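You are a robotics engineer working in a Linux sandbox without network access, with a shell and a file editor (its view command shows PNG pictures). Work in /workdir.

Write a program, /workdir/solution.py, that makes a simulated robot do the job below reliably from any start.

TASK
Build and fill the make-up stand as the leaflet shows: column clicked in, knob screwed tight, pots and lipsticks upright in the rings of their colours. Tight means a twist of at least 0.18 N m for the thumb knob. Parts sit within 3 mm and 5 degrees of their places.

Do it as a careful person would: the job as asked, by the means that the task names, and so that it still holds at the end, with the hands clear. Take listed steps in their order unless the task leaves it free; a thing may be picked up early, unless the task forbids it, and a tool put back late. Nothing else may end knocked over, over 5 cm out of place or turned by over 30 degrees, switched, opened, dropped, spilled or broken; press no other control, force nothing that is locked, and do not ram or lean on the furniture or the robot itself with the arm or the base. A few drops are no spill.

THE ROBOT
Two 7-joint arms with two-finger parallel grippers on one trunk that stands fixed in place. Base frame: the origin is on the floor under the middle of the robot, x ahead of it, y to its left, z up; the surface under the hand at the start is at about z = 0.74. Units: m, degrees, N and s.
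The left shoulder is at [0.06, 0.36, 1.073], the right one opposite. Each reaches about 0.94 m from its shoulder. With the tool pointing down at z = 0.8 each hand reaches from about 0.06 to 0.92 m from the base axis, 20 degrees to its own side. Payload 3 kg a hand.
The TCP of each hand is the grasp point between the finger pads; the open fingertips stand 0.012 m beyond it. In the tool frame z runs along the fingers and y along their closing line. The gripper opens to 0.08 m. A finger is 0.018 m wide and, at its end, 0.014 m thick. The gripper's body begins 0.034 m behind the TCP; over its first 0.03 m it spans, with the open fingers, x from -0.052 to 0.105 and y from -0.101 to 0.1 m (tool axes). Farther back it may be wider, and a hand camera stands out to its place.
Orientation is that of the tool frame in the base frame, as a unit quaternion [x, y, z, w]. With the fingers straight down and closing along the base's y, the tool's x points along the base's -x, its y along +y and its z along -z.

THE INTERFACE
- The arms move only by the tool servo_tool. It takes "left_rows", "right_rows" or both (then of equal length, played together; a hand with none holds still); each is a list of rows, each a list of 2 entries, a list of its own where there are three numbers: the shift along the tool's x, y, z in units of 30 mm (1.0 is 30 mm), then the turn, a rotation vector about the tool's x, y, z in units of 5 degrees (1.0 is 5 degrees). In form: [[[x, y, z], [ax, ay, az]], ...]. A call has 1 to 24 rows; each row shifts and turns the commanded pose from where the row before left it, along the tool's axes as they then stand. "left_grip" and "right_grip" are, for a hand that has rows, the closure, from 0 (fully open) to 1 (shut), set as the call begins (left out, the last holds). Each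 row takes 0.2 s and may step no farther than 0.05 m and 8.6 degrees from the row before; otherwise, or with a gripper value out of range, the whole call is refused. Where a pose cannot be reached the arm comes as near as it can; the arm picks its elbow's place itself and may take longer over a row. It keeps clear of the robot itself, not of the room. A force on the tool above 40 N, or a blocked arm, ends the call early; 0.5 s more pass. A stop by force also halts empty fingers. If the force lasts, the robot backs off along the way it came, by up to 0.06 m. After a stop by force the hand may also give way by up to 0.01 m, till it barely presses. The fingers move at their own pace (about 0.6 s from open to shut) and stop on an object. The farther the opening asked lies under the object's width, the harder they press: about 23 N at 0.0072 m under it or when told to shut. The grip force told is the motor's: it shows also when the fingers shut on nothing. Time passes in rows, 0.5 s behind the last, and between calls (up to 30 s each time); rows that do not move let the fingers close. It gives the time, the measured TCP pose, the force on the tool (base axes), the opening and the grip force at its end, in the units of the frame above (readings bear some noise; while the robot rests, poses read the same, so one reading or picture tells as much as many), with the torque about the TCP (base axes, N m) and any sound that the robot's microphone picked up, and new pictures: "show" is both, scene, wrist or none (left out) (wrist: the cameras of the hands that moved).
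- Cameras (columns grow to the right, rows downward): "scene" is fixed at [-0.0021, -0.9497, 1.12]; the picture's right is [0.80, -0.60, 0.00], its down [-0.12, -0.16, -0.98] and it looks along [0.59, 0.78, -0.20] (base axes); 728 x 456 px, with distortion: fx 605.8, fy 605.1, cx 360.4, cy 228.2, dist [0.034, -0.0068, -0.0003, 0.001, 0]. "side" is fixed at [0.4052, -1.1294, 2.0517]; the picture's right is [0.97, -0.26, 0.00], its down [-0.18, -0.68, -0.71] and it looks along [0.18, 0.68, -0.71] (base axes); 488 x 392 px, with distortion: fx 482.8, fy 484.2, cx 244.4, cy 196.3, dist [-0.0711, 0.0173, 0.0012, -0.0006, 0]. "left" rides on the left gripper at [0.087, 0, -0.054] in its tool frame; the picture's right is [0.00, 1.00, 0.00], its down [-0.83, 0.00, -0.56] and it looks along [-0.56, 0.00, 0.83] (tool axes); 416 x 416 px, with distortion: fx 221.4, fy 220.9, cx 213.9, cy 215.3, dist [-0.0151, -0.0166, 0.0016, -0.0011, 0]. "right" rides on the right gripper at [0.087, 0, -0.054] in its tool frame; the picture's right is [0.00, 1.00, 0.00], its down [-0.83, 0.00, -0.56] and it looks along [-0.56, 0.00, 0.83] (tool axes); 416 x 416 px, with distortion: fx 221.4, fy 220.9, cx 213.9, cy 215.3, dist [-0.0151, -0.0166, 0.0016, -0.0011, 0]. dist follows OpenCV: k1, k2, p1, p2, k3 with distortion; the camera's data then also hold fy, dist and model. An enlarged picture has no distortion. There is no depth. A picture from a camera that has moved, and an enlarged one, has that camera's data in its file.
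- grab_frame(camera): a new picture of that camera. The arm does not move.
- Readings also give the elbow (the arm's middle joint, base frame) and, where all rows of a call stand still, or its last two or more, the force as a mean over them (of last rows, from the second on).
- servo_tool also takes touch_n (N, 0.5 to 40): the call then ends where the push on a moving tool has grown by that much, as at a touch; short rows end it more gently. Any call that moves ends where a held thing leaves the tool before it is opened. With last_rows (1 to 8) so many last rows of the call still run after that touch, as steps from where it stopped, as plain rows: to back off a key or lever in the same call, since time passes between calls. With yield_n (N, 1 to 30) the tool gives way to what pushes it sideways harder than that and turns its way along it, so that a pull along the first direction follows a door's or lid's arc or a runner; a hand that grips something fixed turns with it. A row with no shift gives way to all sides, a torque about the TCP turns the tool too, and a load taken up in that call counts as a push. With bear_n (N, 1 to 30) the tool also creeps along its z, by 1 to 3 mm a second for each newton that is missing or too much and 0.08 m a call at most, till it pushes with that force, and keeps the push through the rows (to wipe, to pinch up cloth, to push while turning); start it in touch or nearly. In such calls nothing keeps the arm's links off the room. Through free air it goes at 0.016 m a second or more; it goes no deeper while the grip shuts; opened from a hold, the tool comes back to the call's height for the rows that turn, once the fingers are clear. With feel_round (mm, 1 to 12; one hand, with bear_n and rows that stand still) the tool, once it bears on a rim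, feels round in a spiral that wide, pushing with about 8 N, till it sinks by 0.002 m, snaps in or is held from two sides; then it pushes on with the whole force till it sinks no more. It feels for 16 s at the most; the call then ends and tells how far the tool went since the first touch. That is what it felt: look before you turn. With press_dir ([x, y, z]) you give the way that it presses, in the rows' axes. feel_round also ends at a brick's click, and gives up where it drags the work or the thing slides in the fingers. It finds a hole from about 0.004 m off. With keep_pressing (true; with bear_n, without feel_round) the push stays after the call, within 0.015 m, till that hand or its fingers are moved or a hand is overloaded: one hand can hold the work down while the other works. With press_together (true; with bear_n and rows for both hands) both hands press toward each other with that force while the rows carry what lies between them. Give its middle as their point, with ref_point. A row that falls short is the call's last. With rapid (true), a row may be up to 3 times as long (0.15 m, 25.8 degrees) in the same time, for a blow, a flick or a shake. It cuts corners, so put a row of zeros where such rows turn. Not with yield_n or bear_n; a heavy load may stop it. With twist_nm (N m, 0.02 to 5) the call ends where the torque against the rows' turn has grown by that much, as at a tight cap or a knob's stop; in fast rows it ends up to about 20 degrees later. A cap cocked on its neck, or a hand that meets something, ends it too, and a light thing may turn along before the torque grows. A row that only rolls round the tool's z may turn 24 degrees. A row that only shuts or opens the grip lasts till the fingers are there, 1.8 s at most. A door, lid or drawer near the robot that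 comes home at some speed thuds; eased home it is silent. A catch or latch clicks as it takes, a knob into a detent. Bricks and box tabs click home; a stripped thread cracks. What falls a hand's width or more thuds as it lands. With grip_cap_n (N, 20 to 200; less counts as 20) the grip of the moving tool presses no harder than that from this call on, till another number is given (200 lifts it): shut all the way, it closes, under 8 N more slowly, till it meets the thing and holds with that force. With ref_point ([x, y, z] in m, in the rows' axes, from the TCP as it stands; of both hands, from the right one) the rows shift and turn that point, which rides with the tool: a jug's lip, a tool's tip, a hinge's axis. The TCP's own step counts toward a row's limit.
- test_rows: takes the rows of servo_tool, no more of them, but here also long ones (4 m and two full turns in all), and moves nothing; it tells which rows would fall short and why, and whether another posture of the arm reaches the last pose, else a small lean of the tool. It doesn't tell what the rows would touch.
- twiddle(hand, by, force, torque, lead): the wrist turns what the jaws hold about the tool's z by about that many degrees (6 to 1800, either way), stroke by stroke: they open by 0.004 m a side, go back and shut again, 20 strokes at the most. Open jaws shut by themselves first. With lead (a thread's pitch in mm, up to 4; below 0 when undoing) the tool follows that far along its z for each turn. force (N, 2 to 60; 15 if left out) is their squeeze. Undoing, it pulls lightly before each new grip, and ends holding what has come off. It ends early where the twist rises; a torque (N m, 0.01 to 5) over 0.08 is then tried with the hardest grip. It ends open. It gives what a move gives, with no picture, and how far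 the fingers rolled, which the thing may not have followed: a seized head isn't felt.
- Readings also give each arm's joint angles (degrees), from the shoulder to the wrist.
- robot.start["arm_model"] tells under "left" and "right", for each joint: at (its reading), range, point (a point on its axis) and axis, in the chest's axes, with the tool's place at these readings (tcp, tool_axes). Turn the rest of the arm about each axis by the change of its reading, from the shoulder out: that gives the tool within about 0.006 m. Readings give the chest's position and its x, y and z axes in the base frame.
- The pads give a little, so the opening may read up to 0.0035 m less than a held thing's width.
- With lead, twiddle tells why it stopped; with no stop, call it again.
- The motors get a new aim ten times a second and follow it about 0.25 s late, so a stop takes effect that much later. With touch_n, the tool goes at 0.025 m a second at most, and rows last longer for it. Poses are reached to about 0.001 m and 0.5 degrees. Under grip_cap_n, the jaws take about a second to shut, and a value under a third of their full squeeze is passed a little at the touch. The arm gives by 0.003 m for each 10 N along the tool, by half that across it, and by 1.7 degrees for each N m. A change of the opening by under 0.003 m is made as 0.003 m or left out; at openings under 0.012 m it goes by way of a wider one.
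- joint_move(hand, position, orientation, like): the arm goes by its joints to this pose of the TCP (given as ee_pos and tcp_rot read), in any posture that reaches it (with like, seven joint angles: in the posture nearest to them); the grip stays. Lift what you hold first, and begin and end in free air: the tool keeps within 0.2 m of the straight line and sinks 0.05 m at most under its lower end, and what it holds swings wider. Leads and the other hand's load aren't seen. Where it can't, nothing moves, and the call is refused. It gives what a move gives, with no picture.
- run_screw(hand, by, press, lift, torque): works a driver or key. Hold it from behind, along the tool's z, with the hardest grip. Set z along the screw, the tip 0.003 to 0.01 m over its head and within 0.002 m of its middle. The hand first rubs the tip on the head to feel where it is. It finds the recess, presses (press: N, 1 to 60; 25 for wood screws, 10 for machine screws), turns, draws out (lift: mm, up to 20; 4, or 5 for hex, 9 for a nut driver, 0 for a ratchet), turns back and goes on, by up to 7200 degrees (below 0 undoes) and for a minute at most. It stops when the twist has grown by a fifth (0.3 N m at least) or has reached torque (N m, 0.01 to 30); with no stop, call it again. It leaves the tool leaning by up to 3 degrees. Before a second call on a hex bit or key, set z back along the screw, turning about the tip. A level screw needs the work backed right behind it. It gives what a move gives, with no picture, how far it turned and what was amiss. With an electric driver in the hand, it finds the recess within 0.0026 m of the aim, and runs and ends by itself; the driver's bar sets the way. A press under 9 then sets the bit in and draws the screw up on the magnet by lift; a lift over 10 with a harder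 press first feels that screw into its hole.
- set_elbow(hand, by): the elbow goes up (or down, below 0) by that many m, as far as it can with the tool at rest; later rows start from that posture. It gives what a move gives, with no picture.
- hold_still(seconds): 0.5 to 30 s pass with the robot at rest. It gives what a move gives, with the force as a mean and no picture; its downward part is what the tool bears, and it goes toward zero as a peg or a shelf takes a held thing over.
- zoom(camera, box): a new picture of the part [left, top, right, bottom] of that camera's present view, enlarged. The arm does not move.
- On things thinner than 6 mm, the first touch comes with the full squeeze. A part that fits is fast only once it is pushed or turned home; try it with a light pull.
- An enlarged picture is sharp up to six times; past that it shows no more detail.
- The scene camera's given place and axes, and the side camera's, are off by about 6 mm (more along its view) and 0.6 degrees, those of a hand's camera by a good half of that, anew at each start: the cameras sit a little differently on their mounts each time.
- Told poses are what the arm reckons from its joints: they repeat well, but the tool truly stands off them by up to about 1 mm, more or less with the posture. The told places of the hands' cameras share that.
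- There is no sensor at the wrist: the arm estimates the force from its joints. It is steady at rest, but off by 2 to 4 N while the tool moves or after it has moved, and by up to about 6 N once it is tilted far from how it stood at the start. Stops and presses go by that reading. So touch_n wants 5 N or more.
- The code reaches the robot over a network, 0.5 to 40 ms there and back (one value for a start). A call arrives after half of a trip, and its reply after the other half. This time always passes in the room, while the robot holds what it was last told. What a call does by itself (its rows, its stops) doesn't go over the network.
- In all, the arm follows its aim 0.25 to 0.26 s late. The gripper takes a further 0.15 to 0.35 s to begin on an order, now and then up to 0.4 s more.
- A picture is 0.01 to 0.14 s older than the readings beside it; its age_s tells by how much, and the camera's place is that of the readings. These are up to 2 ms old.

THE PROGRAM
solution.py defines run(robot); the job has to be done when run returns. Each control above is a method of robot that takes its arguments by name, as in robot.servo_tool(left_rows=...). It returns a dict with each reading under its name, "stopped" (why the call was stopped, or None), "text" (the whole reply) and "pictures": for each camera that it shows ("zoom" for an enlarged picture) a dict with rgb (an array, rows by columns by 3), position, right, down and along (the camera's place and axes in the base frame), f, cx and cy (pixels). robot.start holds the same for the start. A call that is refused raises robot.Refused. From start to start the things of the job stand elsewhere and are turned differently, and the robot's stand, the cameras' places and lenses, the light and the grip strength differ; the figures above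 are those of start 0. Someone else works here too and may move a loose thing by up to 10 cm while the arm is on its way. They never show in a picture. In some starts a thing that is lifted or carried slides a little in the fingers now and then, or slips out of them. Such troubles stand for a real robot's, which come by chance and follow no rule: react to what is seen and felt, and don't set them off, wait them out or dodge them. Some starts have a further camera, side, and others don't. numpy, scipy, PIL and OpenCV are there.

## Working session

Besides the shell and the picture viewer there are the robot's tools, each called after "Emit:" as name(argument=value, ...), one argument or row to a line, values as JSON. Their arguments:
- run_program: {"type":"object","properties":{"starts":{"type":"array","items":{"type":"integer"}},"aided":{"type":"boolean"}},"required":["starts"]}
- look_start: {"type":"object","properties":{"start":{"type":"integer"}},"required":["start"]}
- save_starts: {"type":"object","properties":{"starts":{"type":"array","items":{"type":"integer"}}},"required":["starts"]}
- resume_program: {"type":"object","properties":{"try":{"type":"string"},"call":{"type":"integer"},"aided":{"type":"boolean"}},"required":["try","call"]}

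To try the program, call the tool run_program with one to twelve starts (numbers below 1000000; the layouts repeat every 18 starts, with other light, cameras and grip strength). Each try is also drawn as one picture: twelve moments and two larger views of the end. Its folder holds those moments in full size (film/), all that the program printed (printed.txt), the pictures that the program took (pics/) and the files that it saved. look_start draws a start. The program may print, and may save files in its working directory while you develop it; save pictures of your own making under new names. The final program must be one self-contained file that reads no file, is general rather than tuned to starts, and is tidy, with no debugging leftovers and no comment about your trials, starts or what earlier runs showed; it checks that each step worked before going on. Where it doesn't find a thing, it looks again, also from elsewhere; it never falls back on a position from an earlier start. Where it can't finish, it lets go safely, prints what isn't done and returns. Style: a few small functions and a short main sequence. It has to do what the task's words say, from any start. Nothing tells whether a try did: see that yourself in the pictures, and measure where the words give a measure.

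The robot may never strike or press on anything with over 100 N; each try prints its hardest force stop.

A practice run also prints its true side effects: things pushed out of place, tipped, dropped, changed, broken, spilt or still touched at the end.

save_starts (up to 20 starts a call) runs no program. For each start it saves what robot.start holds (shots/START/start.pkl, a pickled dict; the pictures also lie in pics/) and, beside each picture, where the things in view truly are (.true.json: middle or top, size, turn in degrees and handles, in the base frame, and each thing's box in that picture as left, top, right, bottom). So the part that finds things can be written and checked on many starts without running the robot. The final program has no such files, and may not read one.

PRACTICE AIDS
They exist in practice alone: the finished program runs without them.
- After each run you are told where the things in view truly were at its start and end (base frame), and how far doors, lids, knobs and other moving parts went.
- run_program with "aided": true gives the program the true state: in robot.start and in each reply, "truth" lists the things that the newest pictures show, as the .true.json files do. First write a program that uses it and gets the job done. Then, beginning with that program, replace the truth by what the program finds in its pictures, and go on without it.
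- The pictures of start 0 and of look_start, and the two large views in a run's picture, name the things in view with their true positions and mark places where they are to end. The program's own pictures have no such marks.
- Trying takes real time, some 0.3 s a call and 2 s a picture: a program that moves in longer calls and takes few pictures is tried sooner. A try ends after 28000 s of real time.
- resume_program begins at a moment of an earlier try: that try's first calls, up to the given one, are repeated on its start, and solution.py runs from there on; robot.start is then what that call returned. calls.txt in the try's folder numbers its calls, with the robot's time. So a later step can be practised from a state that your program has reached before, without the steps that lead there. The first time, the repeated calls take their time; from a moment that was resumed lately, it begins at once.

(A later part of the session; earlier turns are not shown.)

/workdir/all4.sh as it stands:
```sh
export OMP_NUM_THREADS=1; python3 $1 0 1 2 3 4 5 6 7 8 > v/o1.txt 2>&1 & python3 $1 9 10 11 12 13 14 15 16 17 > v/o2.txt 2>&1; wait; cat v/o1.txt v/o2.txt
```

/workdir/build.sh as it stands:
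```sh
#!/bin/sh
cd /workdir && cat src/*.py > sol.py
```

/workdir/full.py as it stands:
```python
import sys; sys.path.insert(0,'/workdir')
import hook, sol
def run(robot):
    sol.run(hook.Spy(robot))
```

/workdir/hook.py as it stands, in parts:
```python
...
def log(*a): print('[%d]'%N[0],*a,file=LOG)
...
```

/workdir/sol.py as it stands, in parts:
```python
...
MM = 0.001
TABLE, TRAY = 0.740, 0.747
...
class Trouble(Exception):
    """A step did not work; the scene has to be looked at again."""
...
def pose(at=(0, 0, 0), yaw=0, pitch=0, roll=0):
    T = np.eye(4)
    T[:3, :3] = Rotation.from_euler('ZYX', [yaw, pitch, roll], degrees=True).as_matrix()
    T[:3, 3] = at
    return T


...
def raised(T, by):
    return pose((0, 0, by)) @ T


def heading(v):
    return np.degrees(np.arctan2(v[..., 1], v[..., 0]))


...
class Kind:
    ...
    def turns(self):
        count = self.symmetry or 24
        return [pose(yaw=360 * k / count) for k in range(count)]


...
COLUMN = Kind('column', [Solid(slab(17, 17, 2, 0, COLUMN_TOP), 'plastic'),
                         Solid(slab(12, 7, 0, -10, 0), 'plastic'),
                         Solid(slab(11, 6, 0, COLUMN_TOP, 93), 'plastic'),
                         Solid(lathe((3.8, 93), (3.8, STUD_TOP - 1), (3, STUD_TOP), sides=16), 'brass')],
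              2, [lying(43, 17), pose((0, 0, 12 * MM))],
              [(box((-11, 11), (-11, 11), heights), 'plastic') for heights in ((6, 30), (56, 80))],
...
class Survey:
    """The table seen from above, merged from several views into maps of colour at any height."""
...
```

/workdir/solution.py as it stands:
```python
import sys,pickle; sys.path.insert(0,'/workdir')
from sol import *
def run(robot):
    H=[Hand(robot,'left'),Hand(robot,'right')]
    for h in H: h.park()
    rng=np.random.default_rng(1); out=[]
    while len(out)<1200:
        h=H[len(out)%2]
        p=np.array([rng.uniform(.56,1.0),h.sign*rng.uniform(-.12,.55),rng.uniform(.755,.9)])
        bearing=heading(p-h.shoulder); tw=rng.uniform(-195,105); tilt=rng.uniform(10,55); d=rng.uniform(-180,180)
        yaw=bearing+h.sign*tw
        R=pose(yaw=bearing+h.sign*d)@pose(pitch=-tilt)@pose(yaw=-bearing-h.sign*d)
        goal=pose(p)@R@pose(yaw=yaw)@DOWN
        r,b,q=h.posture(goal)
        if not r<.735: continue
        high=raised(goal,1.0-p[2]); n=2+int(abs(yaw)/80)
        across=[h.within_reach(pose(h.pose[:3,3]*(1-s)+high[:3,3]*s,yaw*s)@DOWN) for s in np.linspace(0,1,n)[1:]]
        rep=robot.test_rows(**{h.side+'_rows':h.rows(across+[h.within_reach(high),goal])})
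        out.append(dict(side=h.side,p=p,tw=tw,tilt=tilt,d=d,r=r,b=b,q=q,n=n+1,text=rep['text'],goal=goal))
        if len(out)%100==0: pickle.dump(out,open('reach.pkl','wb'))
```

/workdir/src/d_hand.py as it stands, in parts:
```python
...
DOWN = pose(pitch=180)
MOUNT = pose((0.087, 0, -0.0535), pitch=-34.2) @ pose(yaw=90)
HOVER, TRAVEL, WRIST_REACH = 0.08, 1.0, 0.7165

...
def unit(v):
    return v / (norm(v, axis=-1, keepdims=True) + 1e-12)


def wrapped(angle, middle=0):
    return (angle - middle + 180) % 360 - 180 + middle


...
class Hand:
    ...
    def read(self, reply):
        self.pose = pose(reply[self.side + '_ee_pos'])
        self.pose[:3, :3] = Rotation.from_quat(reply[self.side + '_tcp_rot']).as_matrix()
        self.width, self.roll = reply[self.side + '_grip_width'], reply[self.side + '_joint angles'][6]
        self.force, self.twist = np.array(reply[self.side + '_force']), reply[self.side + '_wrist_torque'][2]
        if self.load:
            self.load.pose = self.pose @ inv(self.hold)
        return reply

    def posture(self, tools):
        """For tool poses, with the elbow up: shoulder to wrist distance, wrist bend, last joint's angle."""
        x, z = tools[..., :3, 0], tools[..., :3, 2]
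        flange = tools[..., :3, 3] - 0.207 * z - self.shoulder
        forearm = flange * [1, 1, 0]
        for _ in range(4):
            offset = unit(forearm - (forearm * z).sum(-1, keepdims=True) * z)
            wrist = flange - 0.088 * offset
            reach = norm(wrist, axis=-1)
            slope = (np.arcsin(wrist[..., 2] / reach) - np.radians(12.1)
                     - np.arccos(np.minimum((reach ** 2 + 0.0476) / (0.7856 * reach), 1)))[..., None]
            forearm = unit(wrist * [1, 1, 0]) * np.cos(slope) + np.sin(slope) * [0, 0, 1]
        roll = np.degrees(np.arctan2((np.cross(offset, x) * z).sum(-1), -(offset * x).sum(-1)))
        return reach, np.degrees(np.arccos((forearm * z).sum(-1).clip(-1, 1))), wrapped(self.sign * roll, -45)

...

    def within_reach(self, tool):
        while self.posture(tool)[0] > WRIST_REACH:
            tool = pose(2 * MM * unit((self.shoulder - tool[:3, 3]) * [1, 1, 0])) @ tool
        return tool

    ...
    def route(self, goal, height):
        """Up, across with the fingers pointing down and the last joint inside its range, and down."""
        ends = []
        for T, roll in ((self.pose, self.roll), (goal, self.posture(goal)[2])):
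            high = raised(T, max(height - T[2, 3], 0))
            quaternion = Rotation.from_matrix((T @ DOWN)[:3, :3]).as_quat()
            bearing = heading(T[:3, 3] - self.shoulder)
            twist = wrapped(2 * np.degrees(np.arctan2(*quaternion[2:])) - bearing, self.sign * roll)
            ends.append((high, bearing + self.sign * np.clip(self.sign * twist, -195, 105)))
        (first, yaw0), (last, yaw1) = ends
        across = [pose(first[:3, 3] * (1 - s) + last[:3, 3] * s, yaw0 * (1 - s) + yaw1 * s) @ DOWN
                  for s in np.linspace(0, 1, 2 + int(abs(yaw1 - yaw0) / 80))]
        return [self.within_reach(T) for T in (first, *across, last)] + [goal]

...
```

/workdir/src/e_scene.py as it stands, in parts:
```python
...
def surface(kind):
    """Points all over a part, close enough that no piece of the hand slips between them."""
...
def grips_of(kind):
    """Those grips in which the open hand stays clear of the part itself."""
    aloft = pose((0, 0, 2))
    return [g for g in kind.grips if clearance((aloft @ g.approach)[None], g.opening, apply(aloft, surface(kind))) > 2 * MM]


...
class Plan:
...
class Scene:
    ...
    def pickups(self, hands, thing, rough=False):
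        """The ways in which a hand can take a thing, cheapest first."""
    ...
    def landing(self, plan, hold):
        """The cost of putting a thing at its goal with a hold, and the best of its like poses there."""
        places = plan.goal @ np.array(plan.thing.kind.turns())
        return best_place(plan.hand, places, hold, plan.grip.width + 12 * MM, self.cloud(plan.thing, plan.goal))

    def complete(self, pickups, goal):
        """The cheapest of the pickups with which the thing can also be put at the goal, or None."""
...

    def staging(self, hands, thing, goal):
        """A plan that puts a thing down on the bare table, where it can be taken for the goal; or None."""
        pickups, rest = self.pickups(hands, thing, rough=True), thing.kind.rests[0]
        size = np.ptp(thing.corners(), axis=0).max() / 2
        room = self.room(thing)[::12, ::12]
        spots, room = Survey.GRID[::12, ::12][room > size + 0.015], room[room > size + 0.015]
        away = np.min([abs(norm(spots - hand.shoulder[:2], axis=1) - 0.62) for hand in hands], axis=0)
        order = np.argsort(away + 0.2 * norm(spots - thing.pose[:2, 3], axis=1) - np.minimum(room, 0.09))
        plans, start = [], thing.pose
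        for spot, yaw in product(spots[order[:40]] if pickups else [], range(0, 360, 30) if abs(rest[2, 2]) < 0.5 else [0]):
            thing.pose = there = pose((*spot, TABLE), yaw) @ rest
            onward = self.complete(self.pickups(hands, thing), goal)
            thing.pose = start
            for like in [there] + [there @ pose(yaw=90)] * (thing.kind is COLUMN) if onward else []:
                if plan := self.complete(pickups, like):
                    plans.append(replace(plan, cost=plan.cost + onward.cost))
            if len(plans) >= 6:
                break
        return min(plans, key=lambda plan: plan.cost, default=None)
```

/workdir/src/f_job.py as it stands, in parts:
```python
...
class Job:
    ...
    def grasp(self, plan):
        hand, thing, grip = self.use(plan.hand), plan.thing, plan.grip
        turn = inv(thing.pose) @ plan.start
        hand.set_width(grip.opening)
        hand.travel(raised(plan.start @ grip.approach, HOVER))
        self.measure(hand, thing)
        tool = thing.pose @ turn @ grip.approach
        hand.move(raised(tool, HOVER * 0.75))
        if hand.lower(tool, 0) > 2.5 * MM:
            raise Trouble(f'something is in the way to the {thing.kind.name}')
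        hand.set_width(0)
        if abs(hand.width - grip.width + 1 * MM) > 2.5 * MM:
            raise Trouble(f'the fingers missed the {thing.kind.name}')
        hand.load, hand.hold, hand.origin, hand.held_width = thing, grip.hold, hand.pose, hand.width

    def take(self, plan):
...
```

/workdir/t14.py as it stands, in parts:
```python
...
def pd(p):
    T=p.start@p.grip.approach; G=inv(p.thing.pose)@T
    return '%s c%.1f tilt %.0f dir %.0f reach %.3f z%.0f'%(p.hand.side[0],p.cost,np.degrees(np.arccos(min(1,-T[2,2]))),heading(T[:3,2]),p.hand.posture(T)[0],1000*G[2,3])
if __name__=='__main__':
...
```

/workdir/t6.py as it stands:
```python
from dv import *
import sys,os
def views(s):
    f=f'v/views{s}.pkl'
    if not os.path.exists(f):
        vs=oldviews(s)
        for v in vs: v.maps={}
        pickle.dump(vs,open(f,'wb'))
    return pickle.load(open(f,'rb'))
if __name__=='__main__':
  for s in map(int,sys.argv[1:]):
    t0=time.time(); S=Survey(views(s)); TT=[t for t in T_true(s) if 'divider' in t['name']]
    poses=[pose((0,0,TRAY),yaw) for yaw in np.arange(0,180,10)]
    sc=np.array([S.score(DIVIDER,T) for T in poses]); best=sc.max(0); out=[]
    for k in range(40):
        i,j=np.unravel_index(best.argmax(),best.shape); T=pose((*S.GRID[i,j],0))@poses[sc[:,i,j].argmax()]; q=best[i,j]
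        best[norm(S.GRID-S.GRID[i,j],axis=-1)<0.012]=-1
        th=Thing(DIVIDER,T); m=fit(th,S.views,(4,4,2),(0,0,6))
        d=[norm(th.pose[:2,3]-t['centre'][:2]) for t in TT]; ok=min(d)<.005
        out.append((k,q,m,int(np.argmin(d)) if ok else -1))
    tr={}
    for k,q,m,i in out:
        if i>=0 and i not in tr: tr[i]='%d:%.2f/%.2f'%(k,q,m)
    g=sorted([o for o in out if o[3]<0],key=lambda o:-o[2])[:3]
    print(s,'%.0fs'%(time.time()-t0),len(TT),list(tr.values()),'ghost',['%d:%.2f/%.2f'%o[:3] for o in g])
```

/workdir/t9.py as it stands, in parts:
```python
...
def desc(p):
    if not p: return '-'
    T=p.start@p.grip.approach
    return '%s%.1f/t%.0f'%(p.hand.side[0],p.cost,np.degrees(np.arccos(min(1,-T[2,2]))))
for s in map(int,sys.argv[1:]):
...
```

```bash
cd /workdir && python3 - <<'E'
import re
s=open('src/d_hand.py').read()
a=s.index('    def posture(self'); b=s.index('    def within_reach')
s=s[:a]+'''    def reach(self, tools):
        """For tool poses, the distance from the shoulder to the wrist, with the elbow up."""
        z = tools[..., :3, 2]
        flange = tools[..., :3, 3] - 0.207 * z - self.shoulder
        forearm = flange * [1, 1, 0]
        for _ in range(4):
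            wrist = flange - 0.088 * unit(forearm - (forearm * z).sum(-1, keepdims=True) * z)
            reach = norm(wrist, axis=-1)
            slope = (np.arcsin(wrist[..., 2] / reach) - np.radians(12.1)
                     - np.arccos(np.minimum((reach ** 2 + 0.0476) / (0.7856 * reach), 1)))[..., None]
            forearm = unit(wrist * [1, 1, 0]) * np.cos(slope) + np.sin(slope) * [0, 0, 1]
        return reach

    def yaw(self, tools):
        """For tool poses, the arm's bearing and the hand's turn about the vertical, from the middle of its range."""
        R = tools @ DOWN
        middle = heading(tools[..., :3, 3] - self.shoulder) - 45 * self.sign
        return middle, wrapped(np.degrees(np.arctan2(R[..., 1, 0] - R[..., 0, 1], R[..., 0, 0] + R[..., 1, 1])) - middle)

    def strain(self, tools):
        """How awkward tool poses are for this arm; infinite where it can't take them."""
        reach, turn = self.reach(tools), abs(self.yaw(tools)[1])
        cost = (np.maximum(reach - 0.69, 0) / 0.01) ** 2 + np.maximum(turn - 120, 0) / 20
        return np.where((reach < WRIST_REACH) & (turn < WRIST_TURN), cost, np.inf)

'''+s[b:]
s=s.replace("while self.posture(tool)[0] > WRIST_REACH","while self.reach(tool) > WRIST_REACH")
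s=s.replace("HOVER, TRAVEL, WRIST_REACH = 0.08, 1.0, 0.7165","HOVER, TRAVEL = 0.08, 1.0\nWRIST_REACH, WRIST_TURN = 0.7165, 150")
s=s.replace("self.width, self.roll = reply[self.side + '_grip_width'], reply[self.side + '_joint angles'][6]","self.width = reply[self.side + '_grip_width']")
a=s.index('        ends = []'); b=s.index('        across = [')
s=s[:a]+'''        first, last = (raised(T, max(height - T[2, 3], 0)) for T in (self.pose, goal))
        yaw0, yaw1 = (middle + np.clip(turn, -WRIST_TURN, WRIST_TURN) for middle, turn in map(self.yaw, (first, last)))
'''+s[b:]
s=s.replace('''def wrapped(angle, middle=0):
    return (angle - middle + 180) % 360 - 180 + middle''','''def wrapped(angle):
    return (angle + 180) % 360 - 180''')
open('src/d_hand.py','w').write(s)
E
sed -i 's/p.hand.posture(T)\[0\]/p.hand.reach(T)/' hook.py t14.py; ./build.sh; sh all4.sh t9.py
```

```text
0 3s ( 64.6   1.8) l3.1/t50 | r6.5/t30 | l1.5/t0 | l0.0/t0 | l0.0/t0 | r2.1/t15
1 3s ( 64.6   2.0) R-(921.8 294.9) | Rr18.3/t38( 65.2  18.8) | l0.8/t0 | l0.0/t0 | l0.0/t0 | l2.1/t15
2 4s ( 64.8   1.6) Rl7.5/t65( 67.1  21.2) | Rr11.6/t38( 67.6 -41.2) | l1.8/t0 | l1.1/t10 | l0.0/t0 | r2.1/t15
3 3s ( 64.6   1.6) R-(928.1 364.9) | Rr11.9/t45( 67.6 -41.2) | l1.1/t0 | l0.0/t0 | l0.0/t0 | r3.2/t30
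4 3s ( 64.6   6.6) Rl12.7/t35( 77.2  16.9) | r8.8/t30 | l0.7/t0 | l0.0/t0 | l0.0/t0 | l2.1/t15
5 2s ( 64.6   0.0) l3.7/t40 | r3.1/t30 | l1.8/t0 | l0.0/t0 | l0.0/t0 | r2.1/t15
6 2s ( 64.8   0.0) Rl14.6/t25( 72.4  48.1) | r3.0/t30 | l1.8/t0 | l0.0/t0 | l0.0/t0 | r2.1/t15
7 3s ( 64.6   0.0) Rl12.5/t25( 68.9  14.3) | r3.2/t30 | l0.9/t0 | l0.0/t0 | l0.0/t0 | r2.1/t15
8 2s ( 64.8   0.0) l3.7/t40 | r11.4/t30 | l0.9/t0 | l0.0/t0 | l0.0/t0 | r2.1/t15
9 4s ( 64.6   6.6) R-(925.3 460.0) | l4.7/t30 | l0.7/t0 | l0.0/t0 | l0.1/t0 | l2.1/t15
10 3s ( 64.6   0.0) Rl8.9/t35( 65.2  52.9) | Rr13.6/t45( 67.6 -46.0) | l1.5/t0 | l0.0/t0 | l0.0/t0 | r2.1/t15
11 4s ( 64.6   6.6) Rl5.3/t20( 58.5  26.0) | Rr11.7/t45( 67.6 -36.4) | l1.8/t0 | l1.1/t10 | l0.0/t0 | r2.1/t15
12 28s ( 64.6   0.0) R-(811.1 139.1) | Rr12.8/t45( 65.2 -53.2) | l0.9/t0 | l0.0/t0 | l0.0/t0 | r2.1/t15
13 3s ( 64.6   1.4) R-(906.3 382.2) | Rr11.2/t45( 67.6 -41.2) | l1.5/t0 | l0.0/t0 | l0.0/t0 | r2.2/t30
14 3s ( 64.6  11.4) l1.4/t50 | l8.1/t30 | l0.9/t0 | l1.1/t10 | l0.0/t0 | r5.5/t30
15 3s ( 64.8   1.6) Rl5.3/t35( 69.5  21.2) | Rr13.1/t45( 67.6 -41.2) | l1.5/t0 | l0.0/t0 | l0.0/t0 | r2.7/t30
16 4s ( 64.6   0.0) Rl5.3/t20( 60.7  53.5) | r3.8/t30 | l0.9/t0 | l0.0/t0 | l2.6/t0 | r2.2/t30
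17 4s ( 64.8   1.4) Rl8.8/t25( 71.9  21.2) | Rr12.5/t45( 65.2  18.8) | l0.7/t0 | l0.0/t0 | l0.0/t0 | l2.1/t15
```

```bash
cd /workdir && python3 - <<'E'
s=open('src/e_scene.py').read()
a=s.index('    def staging(self')
s=s[:a]+'''    def free_places(self, thing):
        """The poses in which a thing could rest on the bare table, and how much room each leaves round it."""
        rest = thing.kind.rests[0]
        places = np.array([pose(yaw=yaw) @ rest for yaw in (range(0, 360, 20) if abs(rest[2, 2]) < 0.5 else [0])])
        spots = Survey.GRID[::10, ::10].reshape(-1, 1, 2)
        outlines = (places[:, :2, :3] @ surface(thing.kind)[::4].T + places[:, :2, 3:]).transpose(0, 2, 1)
        cells = ((spots[:, None] + outlines - Survey.GRID[0, 0]) / Survey.CELL).astype(int)
        room = np.pad(self.room(thing), Survey.PAD)[cells[..., 0] + Survey.PAD, cells[..., 1] + Survey.PAD].min(2)
        i, j = np.nonzero(room > 0.02)
        places = places[j]
        places[:, :3, 3] += np.c_[spots[i, 0], np.full(len(i), TABLE)]
        return places, room[i, j]

    def staging(self, hands, thing, goal):
        """A plan that puts a thing down on the bare table, where it can be taken for the goal; or None."""
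        pickups, (places, room) = self.pickups(hands, thing, rough=True)[:60], self.free_places(thing)
        if not pickups or not len(places):
            return None
        likes = places[:, None] @ np.array(thing.kind.turns()[::2 if thing.kind is not COLUMN else 1])
        onward = [Plan(g.cost, hand, thing, g, None, goal) for hand in hands for g in grips_of(thing.kind) if not g.rough]
        onward = [replace(plan, cost=plan.cost + self.landing(plan, plan.grip.hold)[0]) for plan in onward]
        guess = sum(np.min([plan.cost + plan.hand.strain(likes @ plan.grip.hold).min(1) for plan in plans], axis=0)
                    for plans in (pickups, onward)) + 60 * np.maximum(0.07 - room, 0)
        plans, start = [], thing.pose
        for there in places[np.argsort(guess)[:min(150, np.isfinite(guess).sum())]]:
            thing.pose = there
            second = self.complete(self.pickups(hands, thing), goal)
            thing.pose = start
            for like in [there] + [there @ pose(yaw=90)] * (thing.kind is COLUMN) if second else []:
                if first := self.complete(pickups, like):
                    plans.append(replace(first, cost=first.cost + second.cost))
            if len(plans) >= 12:
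                break
        return min(plans, key=lambda plan: plan.cost, default=None)

'''
open('src/e_scene.py','w').write(s)
E
./build.sh; sed -i "s/return '%s%.1f\/t%.0f'%(p.hand.side\[0\],p.cost,np.degrees(np.arccos(min(1,-T\[2,2\]))))/return '%s%.1f\/t%.0f'%(p.hand.side[0],p.cost,np.degrees(np.arccos(min(1,-T[2,2]))))+('s%.0f'%norm(turn_of(inv(p.grip.hold)@p.grip.approach)) if norm(p.grip.hold-p.grip.approach)>.01 else '')/" t9.py; sh all4.sh t9.py | cut -d'|' -f1,2
```

```text
0 3s ( 64.6   1.8) l3.1/t50 | r6.5/t30 
1 4s ( 64.6   2.0) R-(921.8 294.9) | Rr18.3/t38( 66.0 -42.0) 
2 6s ( 64.8   1.6) Rl7.5/t65( 84.0  21.5) | Rr11.0/t38( 64.0  20.0) 
3 4s ( 64.6   1.6) R-(928.1 364.9) | Rr11.9/t45( 64.0 -42.0) 
4 4s ( 64.6   6.6) Rl12.2/t35s25( 59.7  26.0) | r8.8/t30 
5 2s ( 64.6   0.0) l3.7/t40 | r3.1/t30 
6 3s ( 64.8   0.0) Rl14.6/t25s35( 88.3  12.0) | r3.0/t30 
7 3s ( 64.6   0.0) Rl12.5/t25s35( 90.0  19.5) | r3.2/t30 
8 2s ( 64.8   0.0) l3.7/t40 | r11.4/t30 
9 4s ( 64.6   6.6) R-(925.3 460.0) | l4.7/t30 
10 4s ( 64.6   0.0) Rl10.2/t35s35( 76.2  52.3) | Rr13.6/t45( 64.0 -46.0) 
11 5s ( 64.6   6.6) Rl5.3/t20( 78.7  28.2) | Rr11.7/t45( 88.0 -38.0) 
12 6s ( 64.6   0.0) Rl5.3/t20( 57.7  54.0) | Rr12.8/t45( 64.0 -54.0) 
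13 4s ( 64.6   1.4) R-(906.3 382.2) | Rr11.2/t45( 64.0 -42.0) 
14 3s ( 64.6  11.4) l1.4/t50 | l8.1/t30 
15 5s ( 64.8   1.6) Rl5.8/t35( 70.3  22.0) | Rr13.1/t45( 66.0 -42.0) 
16 4s ( 64.6   0.0) Rl5.3/t20( 60.7  26.2) | r3.8/t30 
17 5s ( 64.8   1.4) Rl8.8/t25s35( 87.3  22.8) | Rr12.5/t45( 64.0  20.0) 
```

```bash
cd /workdir && python3 - <<'E'
s=open('src/f_job.py').read()
s=s.replace("""        if abs(hand.width - grip.width + 1 * MM) > 2.5 * MM:
            raise Trouble(f'the fingers missed the {thing.kind.name}')
        hand.load, hand.hold, hand.origin, hand.held_width = thing, grip.hold, hand.pose, hand.width
""","""        if not -3.5 * MM < hand.width - grip.width < (14 if grip.rough else 1.5) * MM:
            raise Trouble(f'the fingers missed the {thing.kind.name}')
        hand.load, hand.hold, hand.origin, hand.held_width = thing, grip.hold, hand.pose, min(hand.width, grip.width)
        hand.sounds = ''
""")
s=s.replace("for _ in range(4):\n        try:","for _ in range(6):\n        try:")
open('src/f_job.py','w').write(s)
E
./build.sh; cp full.py solution.py; cat > tr.py <<'E'
# short account of logs: troubles with what led to them
import sys,glob,re
n=int(sys.argv[2]) if len(sys.argv)>2 else 0
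for d in sorted(glob.glob('runs/%s*'%sys.argv[1]),key=lambda d:int(d.split('start')[1])):
    L=open(d+'/log.txt').read().split('\n'); s=int(d.split('start')[1]); g=''
    try: last=open(d+'/printed.txt').read().strip().split('\n')[-1][:90]
    except: last='?'
    print('==',s,'L%d'%(s%18),'grasps',sum('GRASP' in l for l in L),'feel',sum('feel_=' in l for l in L),last)
    for i,l in enumerate(L):
        if 'GRASP' in l: g=l
        if 'TROUBLE' in l:
            print('  ',re.sub(r' (cost|dir|cam|reach) \S+','',g)[:70].replace('GRASP ',''),'->',l.replace('TROUBLE ','')[:110])
            for k in range(max(0,i-n),i): print('        ',L[k][:170])
E
```

```text
(no output)
```

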